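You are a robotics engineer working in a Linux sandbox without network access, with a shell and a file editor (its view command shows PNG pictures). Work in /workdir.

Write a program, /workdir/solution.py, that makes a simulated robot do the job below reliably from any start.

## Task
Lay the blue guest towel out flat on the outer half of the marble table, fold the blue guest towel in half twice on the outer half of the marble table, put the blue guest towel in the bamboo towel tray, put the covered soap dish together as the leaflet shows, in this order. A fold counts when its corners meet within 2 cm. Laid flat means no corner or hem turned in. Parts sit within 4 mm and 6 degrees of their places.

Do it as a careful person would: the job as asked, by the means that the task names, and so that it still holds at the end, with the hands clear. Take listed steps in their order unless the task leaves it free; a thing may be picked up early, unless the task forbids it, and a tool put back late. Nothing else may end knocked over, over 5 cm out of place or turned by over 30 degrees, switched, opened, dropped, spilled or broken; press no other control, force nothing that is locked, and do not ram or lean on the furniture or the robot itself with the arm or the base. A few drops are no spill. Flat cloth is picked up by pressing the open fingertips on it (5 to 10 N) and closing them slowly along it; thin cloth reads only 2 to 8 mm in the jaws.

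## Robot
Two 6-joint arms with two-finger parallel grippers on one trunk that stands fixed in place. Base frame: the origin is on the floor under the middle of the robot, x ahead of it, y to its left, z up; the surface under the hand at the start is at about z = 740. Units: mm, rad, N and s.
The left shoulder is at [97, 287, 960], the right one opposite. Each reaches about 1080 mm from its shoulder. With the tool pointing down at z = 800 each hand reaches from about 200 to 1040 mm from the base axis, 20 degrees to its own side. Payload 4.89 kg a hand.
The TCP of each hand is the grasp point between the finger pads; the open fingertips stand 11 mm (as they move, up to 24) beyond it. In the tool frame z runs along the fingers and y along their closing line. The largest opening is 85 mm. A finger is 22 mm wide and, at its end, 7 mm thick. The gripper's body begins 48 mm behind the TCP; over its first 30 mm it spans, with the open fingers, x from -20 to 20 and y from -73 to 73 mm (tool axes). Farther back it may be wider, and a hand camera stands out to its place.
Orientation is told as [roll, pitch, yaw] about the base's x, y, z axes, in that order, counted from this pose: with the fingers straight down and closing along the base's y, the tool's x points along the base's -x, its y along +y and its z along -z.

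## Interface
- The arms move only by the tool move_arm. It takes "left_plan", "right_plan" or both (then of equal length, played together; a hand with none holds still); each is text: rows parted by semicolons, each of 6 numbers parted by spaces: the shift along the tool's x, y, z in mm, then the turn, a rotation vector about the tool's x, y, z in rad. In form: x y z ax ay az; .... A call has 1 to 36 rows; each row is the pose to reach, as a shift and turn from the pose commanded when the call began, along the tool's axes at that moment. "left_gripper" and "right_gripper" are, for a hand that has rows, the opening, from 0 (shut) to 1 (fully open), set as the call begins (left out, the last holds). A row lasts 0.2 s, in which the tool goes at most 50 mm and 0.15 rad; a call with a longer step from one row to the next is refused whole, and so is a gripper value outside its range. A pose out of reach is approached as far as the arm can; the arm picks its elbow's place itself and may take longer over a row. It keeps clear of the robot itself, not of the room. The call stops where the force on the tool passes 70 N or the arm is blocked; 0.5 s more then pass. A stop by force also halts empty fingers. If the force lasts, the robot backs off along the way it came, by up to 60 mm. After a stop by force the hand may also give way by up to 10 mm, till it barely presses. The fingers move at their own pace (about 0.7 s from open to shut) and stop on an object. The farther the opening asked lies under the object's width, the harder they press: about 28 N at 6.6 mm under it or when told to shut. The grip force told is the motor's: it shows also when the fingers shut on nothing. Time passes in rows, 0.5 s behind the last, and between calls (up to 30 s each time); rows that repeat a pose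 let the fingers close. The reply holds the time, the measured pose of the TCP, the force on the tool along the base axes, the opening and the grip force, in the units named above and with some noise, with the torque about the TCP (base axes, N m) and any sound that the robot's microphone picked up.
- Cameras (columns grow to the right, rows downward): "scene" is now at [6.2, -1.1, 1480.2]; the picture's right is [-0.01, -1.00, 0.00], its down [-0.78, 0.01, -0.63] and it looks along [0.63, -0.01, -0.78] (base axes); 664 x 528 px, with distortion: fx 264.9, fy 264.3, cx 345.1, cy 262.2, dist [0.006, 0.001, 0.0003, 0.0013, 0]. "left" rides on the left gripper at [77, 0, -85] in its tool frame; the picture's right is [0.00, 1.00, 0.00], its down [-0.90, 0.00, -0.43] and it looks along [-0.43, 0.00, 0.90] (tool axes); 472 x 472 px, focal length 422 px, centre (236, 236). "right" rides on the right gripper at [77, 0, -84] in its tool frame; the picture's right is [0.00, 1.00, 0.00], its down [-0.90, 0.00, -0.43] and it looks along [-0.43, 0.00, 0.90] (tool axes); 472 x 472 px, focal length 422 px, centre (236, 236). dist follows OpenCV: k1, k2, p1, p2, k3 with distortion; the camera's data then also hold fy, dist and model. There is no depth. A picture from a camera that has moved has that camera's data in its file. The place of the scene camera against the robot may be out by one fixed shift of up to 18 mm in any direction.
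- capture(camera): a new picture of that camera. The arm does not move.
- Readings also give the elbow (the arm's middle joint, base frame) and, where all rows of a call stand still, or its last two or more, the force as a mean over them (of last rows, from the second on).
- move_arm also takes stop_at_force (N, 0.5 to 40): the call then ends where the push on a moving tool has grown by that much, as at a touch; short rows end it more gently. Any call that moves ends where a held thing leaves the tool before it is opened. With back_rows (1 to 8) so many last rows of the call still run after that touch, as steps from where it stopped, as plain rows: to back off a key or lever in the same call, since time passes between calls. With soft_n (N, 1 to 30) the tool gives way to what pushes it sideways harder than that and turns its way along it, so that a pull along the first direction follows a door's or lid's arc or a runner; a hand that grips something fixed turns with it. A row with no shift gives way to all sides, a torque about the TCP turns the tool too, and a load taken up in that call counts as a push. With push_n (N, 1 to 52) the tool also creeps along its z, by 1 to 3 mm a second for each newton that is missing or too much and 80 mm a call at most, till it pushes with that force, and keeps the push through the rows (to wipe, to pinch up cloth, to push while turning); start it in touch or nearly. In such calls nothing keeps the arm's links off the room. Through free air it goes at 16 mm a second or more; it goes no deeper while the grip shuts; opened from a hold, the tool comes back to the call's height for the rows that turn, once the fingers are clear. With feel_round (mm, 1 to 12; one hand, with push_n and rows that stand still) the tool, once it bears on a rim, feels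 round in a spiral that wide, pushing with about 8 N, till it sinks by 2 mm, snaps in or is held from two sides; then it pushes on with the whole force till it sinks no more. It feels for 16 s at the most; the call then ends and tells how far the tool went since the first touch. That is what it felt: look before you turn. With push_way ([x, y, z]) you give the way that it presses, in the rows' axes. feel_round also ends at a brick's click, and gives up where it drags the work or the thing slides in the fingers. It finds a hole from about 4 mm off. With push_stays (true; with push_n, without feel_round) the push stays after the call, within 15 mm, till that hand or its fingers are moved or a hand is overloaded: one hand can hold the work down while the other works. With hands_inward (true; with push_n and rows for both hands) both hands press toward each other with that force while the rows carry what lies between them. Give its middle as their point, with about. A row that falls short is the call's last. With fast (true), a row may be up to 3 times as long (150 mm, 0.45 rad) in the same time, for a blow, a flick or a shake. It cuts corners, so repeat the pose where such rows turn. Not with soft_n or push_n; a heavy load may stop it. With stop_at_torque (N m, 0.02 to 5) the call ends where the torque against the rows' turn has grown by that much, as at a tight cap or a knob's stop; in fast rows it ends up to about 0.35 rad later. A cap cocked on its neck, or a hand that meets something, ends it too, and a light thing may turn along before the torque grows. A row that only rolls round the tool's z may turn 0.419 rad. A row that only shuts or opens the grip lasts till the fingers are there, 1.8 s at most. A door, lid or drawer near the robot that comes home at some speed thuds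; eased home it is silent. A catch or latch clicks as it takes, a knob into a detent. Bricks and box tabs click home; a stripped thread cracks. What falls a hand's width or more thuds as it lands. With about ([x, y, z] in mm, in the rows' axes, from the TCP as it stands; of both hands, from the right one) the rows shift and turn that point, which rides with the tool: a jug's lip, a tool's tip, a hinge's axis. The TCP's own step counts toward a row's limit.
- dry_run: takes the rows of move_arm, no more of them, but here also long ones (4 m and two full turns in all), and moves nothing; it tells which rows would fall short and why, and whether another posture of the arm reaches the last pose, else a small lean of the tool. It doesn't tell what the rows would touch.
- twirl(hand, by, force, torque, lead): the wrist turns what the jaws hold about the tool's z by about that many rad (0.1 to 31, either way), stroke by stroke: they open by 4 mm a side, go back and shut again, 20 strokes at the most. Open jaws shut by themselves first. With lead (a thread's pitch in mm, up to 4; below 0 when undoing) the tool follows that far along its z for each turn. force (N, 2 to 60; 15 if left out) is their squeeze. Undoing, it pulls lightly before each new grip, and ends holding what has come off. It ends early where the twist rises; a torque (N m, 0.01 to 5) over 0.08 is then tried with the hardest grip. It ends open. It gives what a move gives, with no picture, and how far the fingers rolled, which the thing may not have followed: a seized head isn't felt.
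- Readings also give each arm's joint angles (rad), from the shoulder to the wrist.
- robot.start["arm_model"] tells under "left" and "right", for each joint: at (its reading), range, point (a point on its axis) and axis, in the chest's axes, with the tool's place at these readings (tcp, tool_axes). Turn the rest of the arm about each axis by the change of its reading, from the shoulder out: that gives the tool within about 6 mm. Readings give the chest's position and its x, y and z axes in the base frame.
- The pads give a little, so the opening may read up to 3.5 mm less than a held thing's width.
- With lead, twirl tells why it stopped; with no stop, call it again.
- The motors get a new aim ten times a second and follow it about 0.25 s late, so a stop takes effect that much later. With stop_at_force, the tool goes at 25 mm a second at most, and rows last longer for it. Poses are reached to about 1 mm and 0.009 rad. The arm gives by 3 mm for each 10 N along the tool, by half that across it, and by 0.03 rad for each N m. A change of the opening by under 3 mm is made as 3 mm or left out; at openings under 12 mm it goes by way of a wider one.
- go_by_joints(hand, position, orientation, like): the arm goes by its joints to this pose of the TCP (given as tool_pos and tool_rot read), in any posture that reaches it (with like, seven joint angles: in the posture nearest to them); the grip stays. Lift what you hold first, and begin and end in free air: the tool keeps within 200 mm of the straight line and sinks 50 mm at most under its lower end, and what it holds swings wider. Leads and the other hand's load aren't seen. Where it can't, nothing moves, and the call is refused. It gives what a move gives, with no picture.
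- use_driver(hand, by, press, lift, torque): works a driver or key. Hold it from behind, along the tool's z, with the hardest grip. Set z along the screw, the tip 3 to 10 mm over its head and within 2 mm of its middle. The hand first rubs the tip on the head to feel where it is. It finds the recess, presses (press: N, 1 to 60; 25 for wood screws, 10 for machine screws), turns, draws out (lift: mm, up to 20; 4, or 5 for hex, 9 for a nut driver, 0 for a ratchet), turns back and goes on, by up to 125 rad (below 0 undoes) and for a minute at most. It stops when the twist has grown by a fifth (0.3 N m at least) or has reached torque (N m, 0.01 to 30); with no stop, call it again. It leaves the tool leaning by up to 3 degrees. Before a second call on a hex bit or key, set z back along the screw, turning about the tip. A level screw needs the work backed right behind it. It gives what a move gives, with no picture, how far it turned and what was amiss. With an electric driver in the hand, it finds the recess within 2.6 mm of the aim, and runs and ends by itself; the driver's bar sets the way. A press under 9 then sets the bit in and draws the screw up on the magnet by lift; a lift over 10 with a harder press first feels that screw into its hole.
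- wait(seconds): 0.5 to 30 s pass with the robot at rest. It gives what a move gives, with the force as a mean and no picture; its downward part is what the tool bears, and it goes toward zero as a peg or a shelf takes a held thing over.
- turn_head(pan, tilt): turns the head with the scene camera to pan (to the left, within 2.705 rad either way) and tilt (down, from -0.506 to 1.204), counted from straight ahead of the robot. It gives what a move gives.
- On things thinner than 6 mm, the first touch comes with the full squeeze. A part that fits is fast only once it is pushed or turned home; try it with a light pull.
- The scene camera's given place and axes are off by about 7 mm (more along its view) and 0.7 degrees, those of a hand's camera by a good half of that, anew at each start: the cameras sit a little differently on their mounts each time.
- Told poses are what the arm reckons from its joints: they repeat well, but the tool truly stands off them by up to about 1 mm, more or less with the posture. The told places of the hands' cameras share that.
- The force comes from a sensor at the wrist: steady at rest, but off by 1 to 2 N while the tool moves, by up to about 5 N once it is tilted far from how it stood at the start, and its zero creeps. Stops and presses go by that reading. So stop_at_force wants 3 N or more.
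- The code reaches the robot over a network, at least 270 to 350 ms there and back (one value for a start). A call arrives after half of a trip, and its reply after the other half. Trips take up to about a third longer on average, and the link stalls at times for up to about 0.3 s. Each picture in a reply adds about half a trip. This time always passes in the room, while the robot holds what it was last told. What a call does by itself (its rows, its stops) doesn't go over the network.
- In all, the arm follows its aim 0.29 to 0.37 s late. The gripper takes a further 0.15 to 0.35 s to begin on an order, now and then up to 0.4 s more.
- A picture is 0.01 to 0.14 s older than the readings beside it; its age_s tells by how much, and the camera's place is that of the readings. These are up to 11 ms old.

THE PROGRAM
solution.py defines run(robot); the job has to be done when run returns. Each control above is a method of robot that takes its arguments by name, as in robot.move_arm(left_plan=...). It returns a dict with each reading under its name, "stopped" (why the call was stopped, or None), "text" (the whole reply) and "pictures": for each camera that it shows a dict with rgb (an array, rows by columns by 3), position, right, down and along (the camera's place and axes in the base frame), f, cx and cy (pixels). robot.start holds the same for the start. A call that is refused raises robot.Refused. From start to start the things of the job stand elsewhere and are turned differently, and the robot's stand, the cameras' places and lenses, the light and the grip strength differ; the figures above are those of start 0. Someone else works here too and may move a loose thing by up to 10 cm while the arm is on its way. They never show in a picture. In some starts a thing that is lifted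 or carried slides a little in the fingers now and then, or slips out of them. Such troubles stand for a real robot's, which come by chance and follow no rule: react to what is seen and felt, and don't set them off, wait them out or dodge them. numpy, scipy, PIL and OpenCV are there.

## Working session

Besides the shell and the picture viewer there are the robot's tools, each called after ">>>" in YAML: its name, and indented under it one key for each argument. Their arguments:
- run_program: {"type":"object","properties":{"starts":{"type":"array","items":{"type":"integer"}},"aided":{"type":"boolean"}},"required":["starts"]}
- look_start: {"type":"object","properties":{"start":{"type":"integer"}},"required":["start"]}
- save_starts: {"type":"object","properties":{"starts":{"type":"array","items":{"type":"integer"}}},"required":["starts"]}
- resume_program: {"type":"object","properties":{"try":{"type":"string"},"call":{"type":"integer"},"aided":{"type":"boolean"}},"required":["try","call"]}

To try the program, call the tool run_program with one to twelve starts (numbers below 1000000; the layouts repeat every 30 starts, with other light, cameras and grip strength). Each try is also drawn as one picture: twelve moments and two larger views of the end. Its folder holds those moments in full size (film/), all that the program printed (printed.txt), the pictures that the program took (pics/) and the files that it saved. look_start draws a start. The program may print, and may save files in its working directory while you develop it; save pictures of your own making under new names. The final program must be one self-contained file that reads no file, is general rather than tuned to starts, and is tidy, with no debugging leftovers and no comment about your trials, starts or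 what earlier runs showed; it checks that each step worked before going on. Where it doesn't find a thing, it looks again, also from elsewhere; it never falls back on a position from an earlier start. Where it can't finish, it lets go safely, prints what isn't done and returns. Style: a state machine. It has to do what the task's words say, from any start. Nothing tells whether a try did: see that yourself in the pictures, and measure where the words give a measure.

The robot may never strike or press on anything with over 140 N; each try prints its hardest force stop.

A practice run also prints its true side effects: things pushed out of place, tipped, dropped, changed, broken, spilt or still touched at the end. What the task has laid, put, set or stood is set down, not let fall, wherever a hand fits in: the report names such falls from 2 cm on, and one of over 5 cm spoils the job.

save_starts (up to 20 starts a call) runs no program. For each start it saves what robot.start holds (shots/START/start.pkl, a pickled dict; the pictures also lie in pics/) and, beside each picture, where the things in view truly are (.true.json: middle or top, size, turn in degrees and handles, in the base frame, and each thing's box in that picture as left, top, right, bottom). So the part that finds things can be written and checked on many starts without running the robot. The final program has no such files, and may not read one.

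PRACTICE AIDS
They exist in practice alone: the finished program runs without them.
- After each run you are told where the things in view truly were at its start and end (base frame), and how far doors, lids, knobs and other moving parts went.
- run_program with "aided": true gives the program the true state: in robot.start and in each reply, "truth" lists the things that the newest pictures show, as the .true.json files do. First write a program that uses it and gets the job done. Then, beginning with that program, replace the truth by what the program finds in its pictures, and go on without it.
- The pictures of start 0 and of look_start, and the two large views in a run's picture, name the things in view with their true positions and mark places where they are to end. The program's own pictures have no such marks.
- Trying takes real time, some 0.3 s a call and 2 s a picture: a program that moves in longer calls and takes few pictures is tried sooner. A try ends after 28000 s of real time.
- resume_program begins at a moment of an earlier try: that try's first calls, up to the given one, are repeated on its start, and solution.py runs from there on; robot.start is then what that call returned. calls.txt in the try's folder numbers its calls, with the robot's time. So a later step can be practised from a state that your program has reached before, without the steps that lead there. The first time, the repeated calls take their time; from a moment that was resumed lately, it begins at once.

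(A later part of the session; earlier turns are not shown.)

```bash
cd /workdir && cat src/f_job.py
```

```text
# ---------------------------------------------------------------- the job

STEPS = ('lay the towel out flat', 'fold the towel in half', 'fold the towel in half again',
         'put the towel in the tray', 'put the soap dish together')

OUTLOOKS = ((400, 120), (520, 120), (340, -30), (460, 270))
CORNERS_MEET = 20.0
ROOM = 578.0                # free length of table that laying the towel out takes
EDGE_MARGIN = 22.0          # between the table's front edge and the towel
LIGHT_PINCHES = ((34.0, 4.0), (26.0, 3.0), (40.0, 6.0))     # openings and forces for taking one layer only

# A fold's flap is pinched bite from its hem and inset from its side, and laid down at height. Each hand ends off
# its mark by (short, outward), so that the inner layers, which go round the tighter bend, end level with the outer.
Fold = namedtuple('Fold', 'length opening least bite inset held height swing off')
FIRST_FOLD = Fold(length=TOWEL_WIDTH, opening=44.0, least=1.2, bite=36.0, inset=18.0, held=(16.0, 50.0),
                  height=16.0, swing=0.0, off={'left': (4.0, -9.0), 'right': (0.0, 14.0)})
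SECOND_FOLD = Fold(length=TOWEL_LENGTH, opening=60.0, least=5.6, bite=50.0, inset=55.0, held=(51.0, 51.0),
                   height=29.0, swing=0.4, off={'left': (1.0, -1.0), 'right': (1.0, -1.0)})
Flap = namedtuple('Flap', 'corner target outward')

OVERHANG = 27.0             # of the folded towel's corners over the table's edge, for a finger to get under them
CLAMP_YAW = 0.06            # keeps the gripper's body off that edge
CLAMP_BITE = 32.0
CLAMP_LEANS = (0.85, 0.75)

Part = namedtuple('Part', 'name shape seat closing width depth hover')
PARTS = (
    Part('drain grid', GRID, level((0, 0, 8)), 1, 56.0, 10.0, 26.0),
    Part('first soap', SOAP, level((23.5, 0, 30), np.pi / 2), 0, 46.0, 16.0, 25.0),
    Part('second soap', SOAP, level((-23.5, 0, 30), np.pi / 2), 0, 46.0, 16.0, 25.0),
    Part('cover', COVER, level((0, 0, 7.5)), 0, 22.0, 16.0, 62.0),
)
IN_FINGERS = {              # how far a held part may have slid and turned, along and about its own axes
    GRID: (5, 0.3, 3, 0.02, 0.08, 0.01),
    SOAP: (0.3, 5, 3, 0.02, 0.02, 0.01),
    COVER: (1, 5, 3, 0.08, 0.02, 0.06),
}


def grasp_on(part, pose, back=np.zeros(3)):
    """The left tool's pose for holding a part that lies in this pose, or for standing back from that."""
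    axes = pose.axes @ downward(0.0 if part.closing else np.pi / 2)
    return reaching('left', to_base(pose, UP * (part.shape.size[2] - part.depth)) + back, axes, part.width)


def turned_for(part, pose, yaw):
    """Of the part's two equal poses, half a turn apart, the one held with the tool's yaw nearer to yaw."""
    if -grasp_on(part, pose).axes[:, 0] @ turn(yaw * UP)[:, 0] >= 0:
        return pose
    return compose(pose, level(np.zeros(3), np.pi))


def sits(shape, pose, seat, tolerance):
    offset = shape.middle(pose) - shape.middle(seat)
    yaw = wrap(heading(pose.axes[:, 0]) - heading(seat.axes[:, 0]), np.pi)
    return distance(offset[:2], 0) < tolerance and abs(offset[2]) < 4 and abs(yaw) < 0.07 and tilt_of(pose) < 0.1


def clamping(tips, angle):
    """Poses that bring the lower finger along the table's edge under overhanging cloth, and close on it there."""
    axes = downward(-CLAMP_YAW, 0, angle)
    forward = unit(at(axes[:, 2], 0))
    stations = ((-55, 70, OPEN), (-55, -19, OPEN), (0, -30, OPEN), (0, -10, 48), (0, 5, 14))
    return [Pose(tips + along * forward + height * UP - axes @ (0, -opening / 2, fingertip(opening)), axes)
            for along, height, opening in stations]


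def rank_pairs(cloth, tips, by_span):
    """Pairs of tips, ordered by how likely they are two free corners on one edge, or by their span."""
    pairs = []
    for index, one in enumerate(tips):
        for other in tips[:index]:
            left, right = sorted((one, other), key=lambda tip: -tip.place @ (0.6, 1, 0))
            span = at(left.place - right.place, 0)
            length, aside = distance(span, 0), (left.place - cloth.middle) @ np.cross(unit(span), UP)
            cost = left.clutter + right.clutter + 0.0003 * (left.place[0] + right.place[0])
            cost += 0.2 * (abs(aside) < 35) + 0.2 * (aside < 0 and length > TOWEL_WIDTH + 25)
            cost += 0.4 * (length > TOWEL_LENGTH + 25) - 0.3 * cloth.hem_between(left.place, right.place)
            if length > 170:
                pairs.append((cost - by_span * length / 100, {'left': left, 'right': right}))
    return [pair for _, pair in sorted(pairs, key=lambda entry: entry[0])]


class Hold:
    """How the hands hold two corners of the towel, from picking them up to laying them down."""

    def __init__(self, tips, middle):
        self.tips = tips
        self.span = at(tips['left'].place - tips['right'].place, 0)
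        self.side = np.sign(np.cross(self.span, tips['left'].place - middle)[2]) or 1.0
        self.long_edge = distance(self.span, 0) > TOWEL_WIDTH + 25
        self.finger = {hand: -np.sign(self.inward(hand)[1]) for hand in HANDS}
        self.grasps = {hand: reaching(hand, at(tip.place + 16 * tip.inward, TABLE_Z + 9),
                                      self.facing(hand, tip.inward), 52) for hand, tip in tips.items()}

    def way(self):
        """The direction in which the towel is laid down."""
        return -self.side * AHEAD if self.long_edge else self.side * LEFT

    def across(self):
        return LEFT if self.long_edge else AHEAD

    def inward(self, hand):
        return unit(-self.way() - SIDE[hand] * self.across())

    def facing(self, hand, inward):
        return downward(heading(self.finger[hand] * inward) + np.pi / 2)

    def axes(self):
        return {hand: self.facing(hand, self.inward(hand)) for hand in HANDS}

    def hanging(self, centre, direction, half):
        return {hand: reaching(hand, centre + SIDE[hand] * half * direction, axes)
                for hand, axes in self.axes().items()}


class Job:
    """The state machine. Each state is a method that returns the next one."""

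    def __init__(self, robot):
        self.arms = Arms(robot)
        self.done = 0
        self.tries = {}
        self.front = self.middle_y = self.limit = None
        self.tray = self.tray_home = self.board = self.dish = self.held = None
        self.view = self.cloth = self.hold = self.ends = self.places = None
        self.tried, self.layings, self.in_line = [], 0, False
        self.loose, self.origins = {}, {}
        self.seated = 0
        self.resume = self.survey

    def run(self):
        state = self.survey
        try:
            while state:
                try:
                    state = state()
                except Interrupted as stop:
                    print('Interrupted:', stop)
                    state = self.recover
        except Trouble as trouble:
            print('Giving up:', trouble)
            self.leave()
        for step in STEPS[self.done:]:
            print('Not done:', step)

    def attempt(self, what, limit):
        """Count one more attempt at something. Returns how many went before it."""
        before = self.tries.get(what, 0)
        if before >= limit:
            raise Trouble('could not ' + what)
        self.tries[what] = before + 1
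        return before

    # ------------------------------------------------------------ finding things

    def overlook(self, places):
        """Pictures of the whole depth of the table's outer half, for each hand from above its y."""
        return self.arms.look_from({hand: Pose(np.array([self.front + 85, y, 1250]), downward())
                                    for hand, y in places.items()})

    def search(self, name, hand, y, find):
        for shift in (0, 110, -60, 220):
            found = find(self.overlook({hand: y + SIDE[hand] * shift}))
            if found:
                return found
        raise Trouble('cannot find the ' + name)

    def search_tray(self, y):
        self.tray = self.search('tray', 'right', y, lambda views: find_tray(views, self.front))

    def survey(self):
        x, y = OUTLOOKS[self.attempt('find the table and the towel', len(OUTLOOKS))]
        views = self.arms.look_from({hand: Pose(np.array([x, y + 210 * SIDE[hand], 1250.0]), downward())
                                     for hand in HANDS})
        self.front = find_front_edge(views)
        if self.front is None:
            return self.survey
        self.cloth = find_cloth(views, (self.front + 200, y), TABLE_Z + 20, (380, 900), 2.0)
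        return self.find_surroundings if self.cloth else self.survey

    def find_surroundings(self):
        y = self.cloth.middle[1]
        views = self.overlook({'left': y + 320, 'right': y - 300})
        self.tray = find_tray(views[1:], self.front)
        if not self.tray:
            self.search_tray(y - 300)
        self.tray_home = self.tray
        self.board = find_board(views[:1], self.front)
        if not self.board:
            self.board = self.search('soap board', 'left', y + 320, lambda more: find_board(more, self.front))
            views = self.overlook({'left': self.board.place[1]})
        things = [(BOARD, self.board)] + [(shape, pose) for shape in (SOAP, GRID)
                                          for pose in spot(shape, views[0], self.front, self.board)
                                          if pose.place[0] < self.front + 380]
        self.limit = min(to_base(pose, shape.vertices)[:, 1].min() for shape, pose in things)
        self.middle_y = self.limit - 45 - TOWEL_LENGTH / 2
        return self.make_room

    # ------------------------------------------------------------ the tray

    def sight_tray(self):
        self.arms.rise(['right'], 900)
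        view, = self.arms.look_from({'right': viewpoint('right', self.tray.place - 40 * LEFT, 400, downward())})
        tray, share = TRAY.fit([view], self.tray, STANDING, (10, 5, 2))
        if share > 0.55:
            self.tray = tray
        else:
            self.search_tray(self.tray.place[1])

    def slide_tray(self, goal):
        """Take the tray by its right wall and slide it to the goal. Returns whether it was found to be there."""
        arms = self.arms
        self.sight_tray()
        if distance(self.tray.place, goal.place) < 12:
            return True
        wall = Pose(np.array([3 - TRAY.size[0] / 2, 0, 38]), downward(-np.pi / 2))
        grasp = compose(self.tray, wall)
        arms.move(Leg({'right': shifted(grasp, 60 * UP)}), Leg({'right': grasp}, 25), grip={'right': 30})
        arms.stay(['right'], opening=0)
        if 3 < arms.opening('right') < 12:
            arms.move(Leg({'right': compose(goal, wall)}, 25))
            self.tray = goal
        arms.release(['right'], 30)
        return False

    def make_room(self):
        """Slide the tray aside for the time that the towel needs the table."""
        self.resume = self.make_room
        self.attempt('slide the tray aside', 5)
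        excess = to_base(self.tray_home, TRAY.vertices)[:, 1].max() - (self.limit - ROOM)
        goal = shifted(self.tray_home, -max(excess, 0) * LEFT)
        return self.inspect_towel if self.slide_tray(goal) else self.make_room

    def return_tray(self):
        self.resume = self.return_tray
        self.attempt('slide the tray back', 5)
        return self.find_dish if self.slide_tray(self.tray_home) else self.return_tray

    # ------------------------------------------------------------ laying the towel out

    def look_at_towel(self, middle):
        poses = {}
        for hand, side in SIDE.items():
            target = np.array([middle[0], side * max(side * middle[1] + 55, -220), TABLE_Z])
            poses[hand] = viewpoint(hand, target, 540, downward(0, 0.12, -0.2 * side))
        self.arms.rise(HANDS, 880)
        farther = max(HANDS, key=lambda hand: -SIDE[hand] * (self.arms.aim[hand].place[1] - middle[1]))
        if abs(self.arms.aim['left'].place[1] - self.arms.aim['right'].place[1]) < 220:
            self.arms.move(Leg({farther: poses[farther]}), grip={farther: OPEN})
        return self.arms.look_from(poses)

    def find_towel(self):
        """Look for the towel on the table and in the tray. Returns the closest pair of pictures."""
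        for shift in (0, -330, 120):
            middle = np.array([self.front + 175, self.middle_y + shift, TABLE_Z])
            views = self.look_at_towel(middle)
            self.cloth = find_cloth(views, middle, TABLE_Z + LAYER)
            if self.cloth:
                break
        else:
            raise Trouble('cannot find the towel')
        if not self.cloth.whole:
            views += self.look_at_towel(self.cloth.middle)
            self.cloth = find_cloth(views, self.cloth.middle, TABLE_Z + LAYER) or self.cloth
        return views[-2:]

    def over_tray(self, points, margin=0.0):
        return (abs(to_own(self.tray, points)[..., :2]) < TRAY.size[:2] / 2 + margin).all(-1)

    def room_to_pinch(self, points):
        """Which points lie over the bare table, clear of its edge, the tray and the soap things."""
        return (points[..., 0] > self.front + 8) & (points[..., 1] < self.limit - 35) & ~self.over_tray(points, 40)

    def distrust(self, tip):
        """The tip, rated worse if it was held last or has been tried in vain."""
        count = sum(distance(tip.place[:2], place[:2]) < 70 for place in self.tried)
        return tip._replace(clutter=tip.clutter + 0.15 * count)

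    def inspect_towel(self):
        self.resume, self.done = self.inspect_towel, 0
        self.attempt('lay the towel out flat', 40)
        views = self.find_towel()
        cloth = self.cloth
        on_table = cloth.outline[:, 0].min() > self.front and cloth.outline[:, 1].max() < self.limit + 3
        if cloth.lies_flat() and on_table and cloth.lengthwise()[1] > 0.9:
            self.done, self.layings, self.in_line = 1, 0, False
            return self.fold_lengthwise
        if self.layings > 4 or cloth.lies_folded() and not self.in_line:
            return self.shake_out
        tips = [self.distrust(tip) for tip in find_tips(views, cloth.middle)
                if self.room_to_pinch(tip.place + 16 * tip.inward)]
        for pair in rank_pairs(cloth, tips, self.in_line)[:4]:
            self.hold = Hold(pair, cloth.middle)
            above = {hand: shifted(pose, 140 * UP) for hand, pose in self.hold.grasps.items()}
            if self.arms.can_do(Leg(above), Leg(self.hold.grasps)):
                return self.take_corners
        return self.shake_out

    def take_corners(self):
        """Look closely whether the two corners still lie there, and pinch them."""
        self.layings += 1
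        grasps, tips = self.hold.grasps, self.hold.tips
        views = self.arms.look_from({hand: shifted(pose, 140 * UP) for hand, pose in grasps.items()})
        for hand, view in zip(grasps, views):
            near = find_cloth([view], tips[hand].place, tips[hand].place[2], (300, 300))
            if not near or not near.ends_near(tips[hand]):
                self.tried += [tips[hand].place] * 2
< truncated lines 311-640 >
...ray([self.front - 20, self.open_corner()[1] + CLAMP_BITE, TABLE_Z])
        paths = (clamping(tips, angle) for angle in CLAMP_LEANS)
        path = next((path for path in paths
                     if arms.can_do(*[Leg({'right': shifted(pose, -3 * (UP + AHEAD))}, 1000) for pose in path])), None)
        if not path:
            raise Trouble('cannot reach under the towel')
        self.note('lean', float(np.degrees(tilt_of(Pose(0, -path[0].axes)))))
        above, beside, under, half_shut, shut = ({'right': pose} for pose in path)
        arms.move(Leg(above), grip={'right': OPEN})
        arms.move(Leg(beside, 30), Leg(under, 15))
        arms.move(Leg(half_shut, 6), grip={'right': 48}, hold=1)
        arms.move(Leg(shut, 4), grip={'right': 0}, hold=2)
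        if arms.opening('right') < 3:
            arms.move(Leg(under, 10), Leg(beside, 15), Leg(above, 30), grip={'right': OPEN})
            return self.find_stack
        along = self.tray.axes[:, 0] * np.sign(self.tray.axes[1, 0])
        across = np.cross(along, UP)
        end = self.tray.place - (106 - CLAMP_BITE) * along - 50 * across
        laying = downward(heading(across) - CLAMP_YAW)
        legs = dragging({'right': end}, {'right': laying}, turn(-0.4 * UP) @ -along, 235, 35, TRAY_FLOOR, 20, 20)
        leaned = [lean(laying, -laying[:, 1], angle) for angle in (0, 0, 0, 0, 0.2, 0.5, 0.7, 0.7)]
        legs = [Leg({'right': reaching('right', to_base(leg.poses['right'], fingertip(0) * UP), axes)}, leg.step)
                for leg, axes in zip(legs, leaned)]
        arms.move(Leg({'right': shifted(arms.aim['right'], 60 * UP + 10 * AHEAD)}, 18),
                  Leg({'right': reaching('right', tips + (80, 70, 285), laying)}, 30), legs[0], hold=3)
        arms.move(*legs[1:])
        arms.release(['right'], 40)
        self.look_at_stack(self.tray.place, TRAY_FLOOR)
        return self.check_stack

    # ------------------------------------------------------------ the soap dish

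    def spot_parts(self, what):
        """Note roughly where the parts lie. Each further search for the same thing looks from elsewhere."""
        shift = (0, 0, 60, -60)[self.attempt(what, 9) % 4]
        self.arms.rise(['left'], 880)
        view, = self.overlook({'left': self.board.place[1] + shift})
        self.loose = {shape: spot(shape, view, self.front, self.board) for shape in (DISH, GRID, SOAP, COVER)}
        for part in PARTS[1:] if self.dish else ():
            for index, pose in enumerate(self.loose[part.shape]):
                if distance(pose.place[:2], self.dish.place[:2]) < 65:
                    on_dish = view.locate(view.project(pose.place), self.seat_of(part).place[2])
                    self.loose[part.shape][index] = Pose(on_dish, pose.axes)

    def find_dish(self):
        self.resume = self.find_dish
        self.park('right')
        self.spot_parts('find the soap dish')
        covers = [cover.place for cover in self.loose[COVER][:1]]
        self.loose[DISH].sort(key=lambda pose: any(distance(pose.place, cover) < 60 for cover in covers))
        for guess in self.loose[DISH]:
            poses = [viewpoint('left', guess.place + 15 * AHEAD, 230, downward(0, 0.15, roll)) for roll in (0.25, 0)]
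            views = [self.arms.look_from({'left': pose})[0] for pose in poses]
            starts = [level(at(guess.place + step * AHEAD, BOARD_TOP), heading(guess.axes[:, 0]))
                      for step in (0, -7, 7)]
            dish, share = best_fit(DISH.fit(views, start, (10, 10, 1, 0.005, 0.005, 0.1)) for start in starts)
            if share > 0.6:
                self.dish = dish
                if PARTS[self.seated].shape is GRID:
                    return self.fetch_part
                self.seated -= 1
                return self.check_part
        return self.find_dish

    def look_for_part(self):
        self.spot_parts('find the ' + PARTS[self.seated].name)
        return self.fetch_part

    def seat_of(self, part):
        return compose(self.dish, part.seat)

    def examine(self, part, guess):
        """The part's pose from close pictures, the last from straight over it; None if it is not there."""
        views, pose = [], turned_for(part, guess, 0)

        def look(back):
            upright = level(pose.place, heading(pose.axes[:, 0]))
            views.extend(self.arms.look_from({'left': grasp_on(part, upright, back)}))
            self.hide_seated(views[-1], part.shape)

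        for back in ((0, 50, 95), (0, 0, 85)):
            look(back)
            found, share = part.shape.fit(views, pose, LYING, (9, 6, 4, 2, 1.5))
            pose = found if share > 0.45 else pose
        if part.shape is SOAP and share < 0.68:
            look((30, -55, 90))
            pose, share = best_fit([SOAP.fit(views, pose, LYING), fit_any_way_up(SOAP, views, SOAP.middle(pose))])
        if part.shape is SOAP and tilt_of(pose) < 0.13:
            pose = righted(pose, SOAP.size[2] / 2)
        if part.shape is COVER:
            pose = righted(pose, COVER.size[2] - 5)
        return pose if share > 0.45 else None

    def take(self, pose, tool, width, margin):
        """Close the fingers on a part of this width. Returns whether they hold it."""
        arms = self.arms
        self.held = compose(inverse(tool), pose)
        arms.move(Leg({'left': shifted(tool, -35 * tool.axes[:, 2])}, 30), grip={'left': width + margin})
        arms.feel(Leg({'left': tool}, 5), 6)
        if distance(arms.aim['left'].place, tool.place) < 5:
            arms.stay(['left'], opening=width - 10)
            if abs(arms.opening('left') - width) < 4:
                return True
        arms.release(['left'], width + margin)
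        return False

    def fetch_part(self):
        self.resume = self.look_for_part
        part = PARTS[self.seated]
        taken = [self.seat_of(other).place for other in PARTS[:self.seated] if other.shape is part.shape]
        guesses = [pose for pose in self.loose[part.shape] if all(distance(pose.place, seat) > 22 for seat in taken)]
        guesses.sort(key=lambda pose: distance(pose.place, self.seat_of(part).place) > 45)
        pose = self.examine(part, guesses[0]) if guesses else None
        if not pose:
            return self.look_for_part
        margin = (12, 12, 7, 16)[self.attempt('seat the ' + part.name, 9) % 4]
        self.loose[part.shape] = guesses[1:]
        if part.name not in self.origins or distance(pose.place[:2], self.dish.place[:2]) > 60:
            self.origins[part.name] = pose
        if part.shape is SOAP and tilt_of(pose) > 0.45:
            self.lay_soap_flat(pose)
            return self.look_for_part
        return self.place_part if self.take(pose, grasp_on(part, pose), part.width, margin) else self.look_for_part

    def lay_soap_flat(self, pose):
        """Take a soap that stands on edge or leans, and tip it onto its face on the bare table."""
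        axis = np.argmin(abs(pose.axes[2, :2]))
        closing, normal, width = pose.axes[:, axis], pose.axes[:, 2], SOAP.size[axis]
        down = unit(closing * closing[2] - UP)
        closing = closing * np.sign(np.cross(closing, down) @ normal)
        tips = SOAP.middle(pose) + 4 * down
        tool = Pose(tips - fingertip(width) * down, np.c_[np.cross(closing, down), closing, down])
        self.arms.move(Leg({'left': shifted(tool, 100 * UP)}))
        if self.take(pose, tool, width, 12):
            tips, upright = np.array([self.front + 130, self.board.place[1] - 220, TABLE_Z + 13]), downward(-np.pi / 2)
            tipped = reaching('left', tips, lean(upright, -LEFT, min(np.arccos(-normal @ down), 0.95)), width)
            self.carry(SOAP, Pose(tipped.place + 40 * UP, upright))
            self.arms.move(Leg({'left': shifted(tipped, 22 * UP)}))
            self.set_down(tipped)
            self.arms.release(['left'], width + 12)

    def carry(self, shape, goal):
        """Bring the held part to the tool's goal, no higher than it takes to clear what lies on the way."""
        start = self.arms.aim['left']
        obstacles = [(DISH, self.dish)] + [(part.shape, self.seat_of(part)) for part in PARTS[:self.seated]]
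        obstacles += [(other, pose) for other in (GRID, SOAP, COVER) for pose in self.loose[other]]
        path = []
        for share in np.linspace(0, 1, 2 + int(distance(start.place[:2], goal.place[:2]) / 20)):
            tool = between('left', start, goal, share)
            body = to_base(compose(tool, self.held), shape.block)
            floor = max([BOARD_TOP + 12] + [to_base(pose, other.block)[:, 2].max() + 17 for other, pose in obstacles
                                            if overlap(body, to_base(pose, other.block), 28)])
            path.append(shifted(tool, UP * (floor - body[:, 2].min())))
        self.arms.move(*[Leg({'left': pose}, 22) for pose in path + [goal]], hold=1)

    def set_down(self, goal):
        """Lower the held part till it bears. Returns how far above the goal the tool stopped."""
        self.arms.feel(Leg({'left': shifted(goal, -2.0 * UP)}, 2.2), 4)
        return self.arms.tool('left').place[2] - goal.place[2]

    def put_back(self, part):
        """Return the held part to where it last lay off the dish."""
        yaw = heading(-self.arms.aim['left'].axes[:, 0])
        goal = compose(turned_for(part, self.origins[part.name], yaw), inverse(self.held))
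        self.carry(part.shape, shifted(goal, 18 * UP))
        self.set_down(goal)
        self.arms.release(['left'], part.width + 12)

    def place_part(self):
        """Look at the part in the fingers and at the dish under it, then set it down on its seat."""
        arms, part = self.arms, PARTS[self.seated]
        seat = turned_for(part, self.seat_of(part), heading(-arms.aim['left'].axes[:, 0]))
        off_twin = at(seat.place - self.dish.place, 0)
        self.carry(part.shape, shifted(compose(seat, inverse(self.held)), part.hover * UP + off_twin))
        view = arms.look('left')
        starts = [shifted(compose(view.tool, self.held), -slid * UP) for slid in (0, 8)]
        pose, share = best_fit(part.shape.fit([view], start, IN_FINGERS[part.shape]) for start in starts)
        if share > 0.35:
            self.held = compose(inverse(view.tool), pose)
        view.hide(pose, part.shape.vertices * 1.03)
        self.hide_seated(view)
        dish, share = DISH.fit([view], self.dish, (2, 2, 0.1, 0.001, 0.001, 0.01), (4, 2, 1.5))
        if share < 0.55 or distance(dish.place, self.dish.place) > 3:
            self.put_back(part)
            return self.find_dish
        goal = compose(seat, inverse(self.held))
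        low = 9 if part.shape is SOAP else 19
        arms.move(Leg({'left': shifted(goal, part.hover * UP)}, 12), Leg({'left': shifted(goal, low * UP)}, 12))
        gap = self.set_down(goal)
        if gap > 6 and part.shape is not SOAP:
            arms.stay(['left'], 2, push_n=8, feel_round=5)
            gap = arms.tool('left').place[2] - goal.place[2]
        if gap > 8:
            self.put_back(part)
            return self.find_dish
        arms.release(['left'], part.width + 10, 30)
        return self.check_part

    def hide_seated(self, view, shape=None):
        """Leave the seated parts out of a picture, or those of one shape."""
        for part in PARTS[:self.seated]:
            if shape in (None, part.shape):
                view.hide(self.seat_of(part), part.shape.vertices * 1.04)

    def check_part(self):
        """Look whether the part just set down sits in its place, and its twin still does."""
        shape, yaw = PARTS[self.seated].shape, heading(-self.arms.aim['left'].axes[:, 0])
        pose = viewpoint('left', DISH.middle(self.dish), 270 if shape is COVER else 215, downward(yaw))
        view, = self.arms.look_from({'left': pose})
        tilt = 0.002 if shape is COVER else 0.04
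        found = {index: shape.fit([view], self.seat_of(part), (10, 10, 2, tilt, tilt, 0.2))
                 for index, part in enumerate(PARTS[:self.seated + 1]) if part.shape is shape}
        for pose, _ in found.values():
            view.hide(pose, shape.vertices * 1.03)
        self.hide_seated(view)
        dish, share = DISH.fit([view], self.dish, (3, 3, 0.1, 0.001, 0.001, 0.03), (4, 2, 1.5))
        if share < 0.35 and shape is not COVER:
            self.seated += 1
            return self.find_dish
        if share > 0.5 and distance(dish.place, self.dish.place) > 2.5:
            self.dish = dish
        for self.seated, (pose, share) in found.items():
            part = PARTS[self.seated]
            if share < 0.45:
                return self.look_for_part
            tolerance = min(1.9 + 0.3 * self.tries['seat the ' + part.name], 3.2) if shape is SOAP else 3.5
            if not sits(shape, pose, self.seat_of(part), tolerance):
                self.loose[shape].insert(0, pose)
                return self.fetch_part
        self.seated += 1
        if self.seated < len(PARTS):
            return self.fetch_part
        self.done = len(STEPS)
        return self.finish

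    # ------------------------------------------------------------ ending and mishaps

    def parking(self, hand):
        return Pose(np.array([self.front + 70, self.middle_y + 480 * SIDE[hand], 1060]), downward(-0.6 * SIDE[hand]))

    def park(self, hand):
        self.arms.rise([hand], 900)
        self.arms.move(Leg({hand: self.parking(hand)}))

    def let_go(self):
        """Lower whatever the hands hold till it bears, open them and lift them clear."""
        arms = self.arms
        holding = [hand for hand in HANDS if arms.holds(hand)]
        if holding:
            low = {hand: shifted(arms.aim[hand], UP * min(TABLE_Z + 20 - arms.fingertips(hand)[2], 0))
                   for hand in holding}
            if max(arms.opening(hand) for hand in holding) < 15:
                arms.play({hand: path[:36] for hand, path in arms.rows([Leg(low, 30)]).items()})
            else:
                arms.feel(Leg(low, 5), 4)
            arms.release(holding, min(max(arms.opening(hand) for hand in holding) + 25, OPEN))
        arms.rise(HANDS, 900)

    def recover(self):
        """After a stop, lay down whatever is held and go on from a fresh look."""
        stuck = self.attempt('move freely', 12) % 3 == 2
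        on_towel = self.resume in (self.inspect_towel, self.find_stack)
        if on_towel and not stuck and any(self.arms.holds(hand) for hand in HANDS):
            return self.lay_in_line
        self.let_go()
        return self.resume

    def finish(self):
        self.arms.rise(HANDS, 950)

    def leave(self):
        """Let go of everything and bring the tray back to its place."""
        try:
            self.let_go()
            if self.tray_home and distance(self.tray.place, self.tray_home.place) > 12:
                self.slide_tray(self.tray_home)
            self.finish()
        except (Interrupted, Trouble) as stop:
            print('Could not tidy up:', stop)


def run(robot):
    Job(robot).run()
```

```bash
cd /workdir && sed -n 305,645p src/f_job.py
```

```text
        grasps, tips = self.hold.grasps, self.hold.tips
        views = self.arms.look_from({hand: shifted(pose, 140 * UP) for hand, pose in grasps.items()})
        for hand, view in zip(grasps, views):
            near = find_cloth([view], tips[hand].place, tips[hand].place[2], (300, 300))
            if not near or not near.ends_near(tips[hand]):
                self.tried += [tips[hand].place] * 2
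                return self.inspect_towel
        self.tried += [tip.place for tip in tips.values()]
        return self.lay_out if self.arms.pinch(grasps, 52) else self.inspect_towel

    def half_span(self):
        return distance(self.arms.fingertips('left'), self.arms.fingertips('right')) / 2

    def pull_taut(self, direction, widest):
        """Move the hands apart, by no more than to this half span. Returns whether the cloth came taut."""
        more = widest - self.half_span()
        apart = {hand: shifted(self.arms.aim[hand], SIDE[hand] * more * direction) for hand in HANDS}
        return more > 0 and self.arms.feel(Leg(apart, 5), 3)

    def lay_out(self):
        """Lift the two corners, stretch the edge between them, and lay the towel down with a drag.

        The stretch tells which edge it is. A diagonal is laid down too, as that brings out the other corners.
        """
        arms, hold = self.arms, self.hold
        centre, direction = np.array([self.front + 115, self.middle_y + 30, TABLE_Z + 410]), unit(hold.span)

        def swing(half):
            angle = wrap(heading(hold.across()) - heading(direction))
            return [Leg(hold.hanging(centre, turn(part * UP) @ direction, half))
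                    for part in np.linspace(0, angle, 2 + int(abs(angle) // 1.2))[1:]]

        half = min(self.half_span(), 190 if hold.long_edge else 112)
        arms.move(Leg({hand: shifted(arms.aim[hand], 80 * UP) for hand in HANDS}, 30),
                  Leg(hold.hanging(centre, direction, half), 40))
        hold.long_edge = not self.pull_taut(direction, 152)
        if hold.long_edge:
            arms.move(*swing(self.half_span()))
            self.pull_taut(LEFT, 235)
        self.note('half', self.half_span(), [arms.opening(hand) for hand in HANDS])
        half, way = self.half_span() - 2, hold.way()
        if not (108 < half < 142 or half > 186):
            arms.release([max(HANDS, key=lambda hand: hold.tips[hand].clutter)], 45)
        if not all(arms.holds(hand) for hand in HANDS):
            return self.lay_in_line
        diagonal = half > 215
        if hold.long_edge:
            half = half if diagonal else min(half, 205)
            x, length, run = (265, 275, 50) if way[0] > 0 else (35, 275, 25)
            end = np.array([self.front + EDGE_MARGIN + x, self.middle_y - 15 * diagonal, 0])
        else:
            y, length, run = 78 if way[1] > 0 else 508, 425, 60
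            end = np.array([self.front + EDGE_MARGIN + TOWEL_WIDTH / 2 - 6, self.limit - y, 0])
        ends = {hand: end + SIDE[hand] * half * hold.across() for hand in HANDS}
        legs = dragging(ends, hold.axes(), way, length, run, TABLE_Z, 9, 36)
        arms.move(*(legs[1:] if hold.long_edge else swing(half)[:-1] + legs))
        self.tried, self.in_line = [] if diagonal else list(ends.values()), False
        arms.release(HANDS, 45)
        return self.inspect_towel

    def shake_out(self):
        """Pinch no more than the top layer near a tip, so that the folds fall open when the towel is lifted."""
        self.attempt('bring out the corners of the towel', 14)
        arms, cloth = self.arms, self.cloth
        points = cloth.chart.points[cloth.depth > min(26, 0.7 * cloth.depth.max())]
        points = points[self.room_to_pinch(points - 25 * AHEAD) | self.over_tray(points, -50)]
        if not len(points):
            raise Trouble('cannot get hold of the towel')
        tip = min(map(self.distrust, cloth.tips()), key=lambda tip: tip.clutter + tip.place @ (0.002, 0.001, 0),
                  default=Tip(cloth.middle, LEFT, 0))
        point = points[np.linalg.norm(points - tip.place, axis=1).argmin()]
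        self.tried.append(tip.place)
        hand, idle = HANDS if point[1] > 0 else HANDS[::-1]
        self.park(idle)
        above = reaching(hand, at(point, TABLE_Z + 60), downward(), LIGHT_PINCHES[0][0])
        arms.move(Leg({hand: shifted(above, 100 * UP)}), Leg({hand: above}), grip={hand: LIGHT_PINCHES[0][0]})
        for opening, force in LIGHT_PINCHES:
            arms.stay([hand], opening=opening)
            arms.feel(Leg({hand: reaching(hand, at(point, TABLE_Z), downward(), opening)}, 5), 3)
            arms.stay([hand], 2, opening=0, push_n=force)
            self.note('pinched', point, opening, force, arms.opening(hand))
            if arms.holds(hand) and arms.opening(hand) < 6:
                return self.lay_in_line
            arms.release([hand], opening, 25)
        return self.inspect_towel

    def lay_in_line(self):
        """Let the towel hang from one hand and lay it down at full length. Its trailing tip is then a corner."""
        arms = self.arms
        hand, idle = HANDS if arms.holds('left') else HANDS[::-1]
        if not arms.holds(hand):
            return self.inspect_towel
        if arms.holds(idle):
            arms.release([idle], 45)
        arms.move(Leg({hand: reaching(hand, at(arms.fingertips(hand), TABLE_Z + 500), arms.aim[hand].axes)}, 40))
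        self.park(idle)
        line = np.array([150, 450 * SIDE[hand], 0])
        start = np.array([self.front + 115, self.middle_y - 15 - 240 * SIDE[hand], 0])
        stations = ((0, 540, 45), (0.06, 505, 15), (0.16, 470, 15), (0.97, 35, 36), (1, 18, 12))
        arms.move(*[Leg({hand: reaching(hand, at(start + share * line, TABLE_Z + height), downward())}, step)
                    for share, height, step in stations])
        self.tried, self.layings, self.in_line = [start + line] * 2, 0, True
        arms.release([hand], 45)
        return self.inspect_towel

    # ------------------------------------------------------------ folding

    def look_at_ends(self, places, along, away, z):
        """Each hand looks closely at its end of the towel. Returns what each sees of it."""
        views = self.arms.look_from({hand: viewpoint(hand, at(places[hand], z) - 40 * SIDE[hand] * along, away,
                                                     downward(heading(-SIDE[hand] * along))) for hand in HANDS})
        return {hand: find_cloth([view], places[hand], z, (420, 320), 1.0) for hand, view in zip(HANDS, views)}

    def sight_target(self, hand, flap, way, z):
        """From the hand that holds a flap: the corner that it is to meet, and how far the fold is from that."""
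        cloth = find_cloth([self.arms.look(hand)], flap.target - 100 * way, z, (480, 480), 1.0)
        corner, flaw = cloth.corner(way, flap.outward, flap.target) if cloth else (None, np.inf)
        if flaw > 25 or distance(corner[:2], flap.target[:2]) > 35:
            return None, None
        border = cloth.outline[abs((corner - cloth.outline) @ flap.outward - 10) < 25]
        return corner, ((corner - border) @ way).max()

    def fold_over(self, fold, way, flaps, z):
        """Take the towel by the corners of one hem and lay them on the corners across the fold.

        How much cloth the fingers have taken in shows on the way, from where the fold forms.
        """
        arms = self.arms
        axes = {hand: closing_along(way, heading(-flap.outward)) for hand, flap in flaps.items()}
        grips = {hand: at(flap.corner + (fold.bite - fold.opening / 2) * way - fold.inset * flap.outward, z + 2)
                 for hand, flap in flaps.items()}
        poses = {hand: reaching(hand, grips[hand], axes[hand], fold.opening) for hand in flaps}
        arms.move(Leg({hand: shifted(pose, 120 * UP) for hand, pose in poses.items()}),
                  grip={hand: fold.opening for hand in flaps})
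        if not arms.pinch(poses, fold.opening, fold.least):
            return False
        held = {hand: np.mean(fold.held) for hand in flaps}
        flaps = {hand: flap._replace(target=grips[hand] + (fold.length - held[hand]) * way + flap.outward * (
            (flap.target - grips[hand]) @ flap.outward)) for hand, flap in flaps.items()}

        def stations(*rows):
            legs = []
            for ahead, height, tilt, swing, step in rows:
                poses = {}
                for hand, flap in flaps.items():
                    free, (short, aside) = fold.length / 2 - held[hand], fold.off[hand]
                    end = flap.target - (held[hand] + short) * way + (aside - fold.inset) * flap.outward
                    place = at(grips[hand] + (end - grips[hand]) * ahead / 2, TABLE_Z + max(height * free, fold.height))
                    swung = turn(swing * fold.swing * np.cross(way, flap.outward)) @ axes[hand]
                    poses[hand] = reaching(hand, place, lean(swung, -way, tilt))
                legs.append(Leg(poses, step))
            return legs

        arms.move(*stations((0.1, 0.25, 0, 0.3, 12), (0.45, 0.6, 0, 1, 24), (0.95, 0.9, 0.1, 1, 24),
                            (1.35, 0.83, 0.22, 0.8, 20)), hold=1)
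        for hand, flap in flaps.items():
            corner, reach = self.sight_target(hand, flap, way, z)
            if reach:
                tips = arms.fingertips(hand)
                hanging = np.hypot((tips - corner) @ way + reach, tips[2] - TABLE_Z)
                held[hand] = float(np.clip(fold.length - reach - hanging, *fold.held))
                flaps[hand] = flap._replace(target=corner)
            self.note(hand, 'S0', corner, reach, reach and fold.length - reach - hanging, held[hand])
        arms.move(*stations((1.48, 0.78, 0.2, 0.7, 18), (1.72, 0.56, 0.15, 0.6, 18)), hold=1)
        for hand, flap in flaps.items():
            corner, reach = self.sight_target(hand, flap, way, z)
            if reach:
                flaps[hand] = flap._replace(target=corner)
            self.note(hand, 'S1', corner, reach)
        arms.move(*stations((1.9, 0.32, 0, 0.4, 14), (2.0, 0, 0, 0, 8)))
        self.note('end', [arms.fingertips(hand) for hand in flaps])
        arms.stay(flaps, opening=50)
        arms.move(*[Leg({hand: shifted(arms.aim[hand], ahead * way + up * UP) for hand in flaps}, 15)
                    for ahead, up in ((6, 12), (50, 22), (55, 50))])
        return True

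    def note(self, *words):
        pass

    def fold_lengthwise(self):
        """Fold the far hem onto the near one."""
        along, z = self.cloth.lengthwise(), TABLE_Z + LAYER
        way = np.cross(UP, along)
        places = {hand: self.cloth.box.place + SIDE[hand] * along * self.cloth.length / 2 for hand in HANDS}
        flaps = {}
        for hand, cloth in self.look_at_ends(places, along, 390, z).items():
            outward = SIDE[hand] * along
            found = [cloth.corner(side, outward, places[hand] + side * TOWEL_WIDTH / 2)
                     for side in (-way, way) if cloth]
            if not found or max(flaw for _, flaw in found) > 20:
                return self.inspect_towel
            flaps[hand] = Flap(found[0][0], found[1][0], outward)
        self.note('corners', [flap[:2] for flap in flaps.values()])
        if not self.fold_over(FIRST_FOLD, way, flaps, z):
            return self.inspect_towel
        self.places = {hand: flap.target - 95 * way for hand, flap in flaps.items()}
        return self.check_strip

    def check_strip(self):
        """Halves that miss each other make the strip wider than half the towel.

        Where one end flares more than the other, the second fold is to go by the crease rather than by the corner.
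        """
        along, z = unit(self.places['left'] - self.places['right']), TABLE_Z + 1.5 * LAYER
        outward = np.cross(UP, along)
        self.ends, flare = {}, 0.0
        for hand, cloth in self.look_at_ends(self.places, along, 290, z).items():
            end = cloth and cloth.end(SIDE[hand] * along)
            if not end:
                return self.inspect_towel
            corner, flaw = cloth.corner(outward, SIDE[hand] * along, end.middle + outward * end.width / 2)
            self.note(hand, 'strip', corner, flaw, end.width)
            if flaw > 30 or not 135 < end.width < 155 or cloth.shows_inner_hem():
                return self.inspect_towel
            self.ends[hand] = corner
            flare += SIDE[hand] * ((corner - end.middle) @ outward + end.width / 2)
        self.ends['left'] = self.ends['left'] - 0.75 * flare * outward
        self.note('striplength', distance(*self.ends.values()), float(flare))
        if distance(*self.ends.values()) > TOWEL_LENGTH + 18:
            return self.inspect_towel
        self.done = 2
        return self.fold_across if self.ends['left'][1] < self.limit - 22 else self.draw_strip_aside

    def draw_strip_aside(self):
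        """Make room for a finger between the strip's left end and the soap things."""
        self.attempt('draw the towel clear of the soap things', 6)
        along = unit(self.ends['left'] - self.ends['right'])
        shift = (self.limit - 40 - self.ends['left'][1]) * along
        spot = at(self.ends['right'] + 90 * along + TOWEL_WIDTH / 4 * np.cross(along, UP), TABLE_Z + 2.5 * LAYER)
        self.slide_towel(spot, spot, spot + shift)
        self.places = {hand: place + shift for hand, place in self.places.items()}
        return self.check_strip

    def fold_across(self):
        """Fold the strip's left end onto its right one."""
        self.attempt('fold the towel in half again', 8)
        way = unit(self.ends['right'] - self.ends['left'])
        flap = Flap(self.ends['left'], self.ends['right'], np.cross(way, UP))
        hand, idle = HANDS if self.ends['left'][1] + self.ends['right'][1] > 0 else HANDS[::-1]
        self.park(idle)
        if not self.fold_over(SECOND_FOLD, way, {hand: flap}, TABLE_Z + 1.5 * LAYER):
            return self.check_strip
        if hand == 'left':
            self.park(hand)
        self.look_at_stack(flap.target - 112 * way - 75 * flap.outward, TABLE_Z)
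        return self.check_stack

    def look_at_stack(self, middle, floor, pitch=0.2):
        for away in (340, 480):
            self.view, = self.arms.look_from({'right': viewpoint('right', at(middle, floor), away, downward(0, pitch))})
            self.cloth = find_cloth([self.view], middle, floor + 2 * LAYER, (500, 560), 1.0)
            if self.cloth and self.cloth.whole:
                break
            middle = self.cloth.middle if self.cloth else middle

    def find_stack(self):
        self.find_towel()
        self.park('left')
        self.look_at_stack(self.cloth.middle, TRAY_FLOOR if self.over_tray(self.cloth.middle) else TABLE_Z)
        return self.check_stack

    def look_at_corner(self, corner):
        """Close pictures of the folded towel's open corner: from before its long side, above, and beside it."""
        views = []
        for yaw, pitch in ((-0.2, -0.6), (0.6, 0.2), (1.35, -0.6)):
            for rise in (0, 0.15, 0.3, 0.5):
                axes = corner.axes @ downward(yaw, pitch + rise)
                poses = {'right': viewpoint('right', to_base(corner, (6, 8, 12)), 190, axes)}
                if self.arms.can_do(Leg(poses)):
                    views += self.arms.look_from(poses)
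                    break
        if not views:
            raise Interrupted('cannot get near the corners of the towel')
        return views

    def stack_is_neat(self):
        """Whether the folded towel has half its length and width, and its four corners are seen to meet."""
        cloth = self.cloth
        if not (cloth and cloth.whole and -15 < cloth.length - TOWEL_LENGTH / 2 < 17
                and -10 < cloth.width - TOWEL_WIDTH / 2 < 17) or cloth.shows_inner_hem():
            return False
        corner = level(at(self.open_corner(), cloth.middle[2] - 2 * LAYER), heading(cloth.lengthwise()) - np.pi / 2)
        spread = Layers(self.look_at_corner(corner), corner).spread()
        self.note('spread', spread, corner)
        return spread < CORNERS_MEET - 0.8 + 0.4 * self.tries['fold the towel in half again']

    def check_stack(self):
        if not self.stack_is_neat():
            return self.inspect_towel
        self.resume, self.done = self.find_stack, 3
        if self.over_tray(self.cloth.outline, 5).all():
            self.done = 4
            return self.return_tray
        if self.over_tray(self.cloth.outline).any():
            return self.inspect_towel
        self.sight_tray()
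        return self.slide_to_edge

    def open_corner(self):
        """The corner of the folded towel where its own four corners lie."""
        along = self.cloth.lengthwise()
        outward = np.cross(UP, along)
        guess = self.cloth.box.place + outward * self.cloth.width / 2 - along * self.cloth.length / 2
        corner, flaw = self.cloth.corner(outward, -along, guess)
        return corner if flaw < 30 else guess

    def slide_towel(self, spot, pivot, goal, yaw=0.0):
        """Press on a spot of the folded towel and slide it so that the pivot comes to the goal, turning it by yaw."""
        arms, start = self.arms, reaching('right', spot, downward(), OPEN)
        arms.move(Leg({'right': shifted(start, 50 * UP)}), Leg({'right': start}, 25), grip={'right': OPEN})
        arms.press(['right'], 8)
        end = compose(level(at(goal, 0), yaw), shifted(arms.aim['right'], -at(pivot, 0)))
        stop = arms.play(arms.rows([Leg({'right': end}, 12)]), push_n=8)
        if stop:
            raise Interrupted(stop)
        arms.rise(['right'], 840)

    def slide_to_edge(self):
        """Bring the folded towel's corners out over the table's edge, where the right hand has room."""
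        self.attempt('slide the towel to the edge', 10)
        corner = self.open_corner()
        goal = np.array([self.front - OVERHANG, min(self.limit - 255, 60), 0])
        spot = at(self.cloth.middle + 15 * unit(at(goal - corner, 0)), TABLE_Z + 4 * LAYER)
        self.slide_towel(spot, corner, goal, np.pi / 2 - heading(self.cloth.lengthwise()))
        self.look_at_stack(goal + (75, 80, 0), TABLE_Z, 0.3)
        if not self.cloth:
            return self.inspect_towel
        self.front = sight_front_edge(self.view, self.front, goal[1] - 100, goal[1] - 25)
        self.note('edge', self.front, self.open_corner())
        return self.stow if abs(self.front - self.open_corner()[0] - OVERHANG) < 6 else self.slide_to_edge

    def stow(self):
        """Clamp the four corners from above and below and lay the towel into the tray with a drag."""
        self.attempt('put the towel in the tray', 4)
        arms = self.arms
        tips = np.array([self.front - 20, self.open_corner()[1] + CLAMP_BITE, TABLE_Z])
        paths = (clamping(tips, angle) for angle in CLAMP_LEANS)
        path = next((path for path in paths
                     if arms.can_do(*[Leg({'right': shifted(pose, -3 * (UP + AHEAD))}, 1000) for pose in path])), None)
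        if not path:
            raise Trouble('cannot reach under the towel')
```

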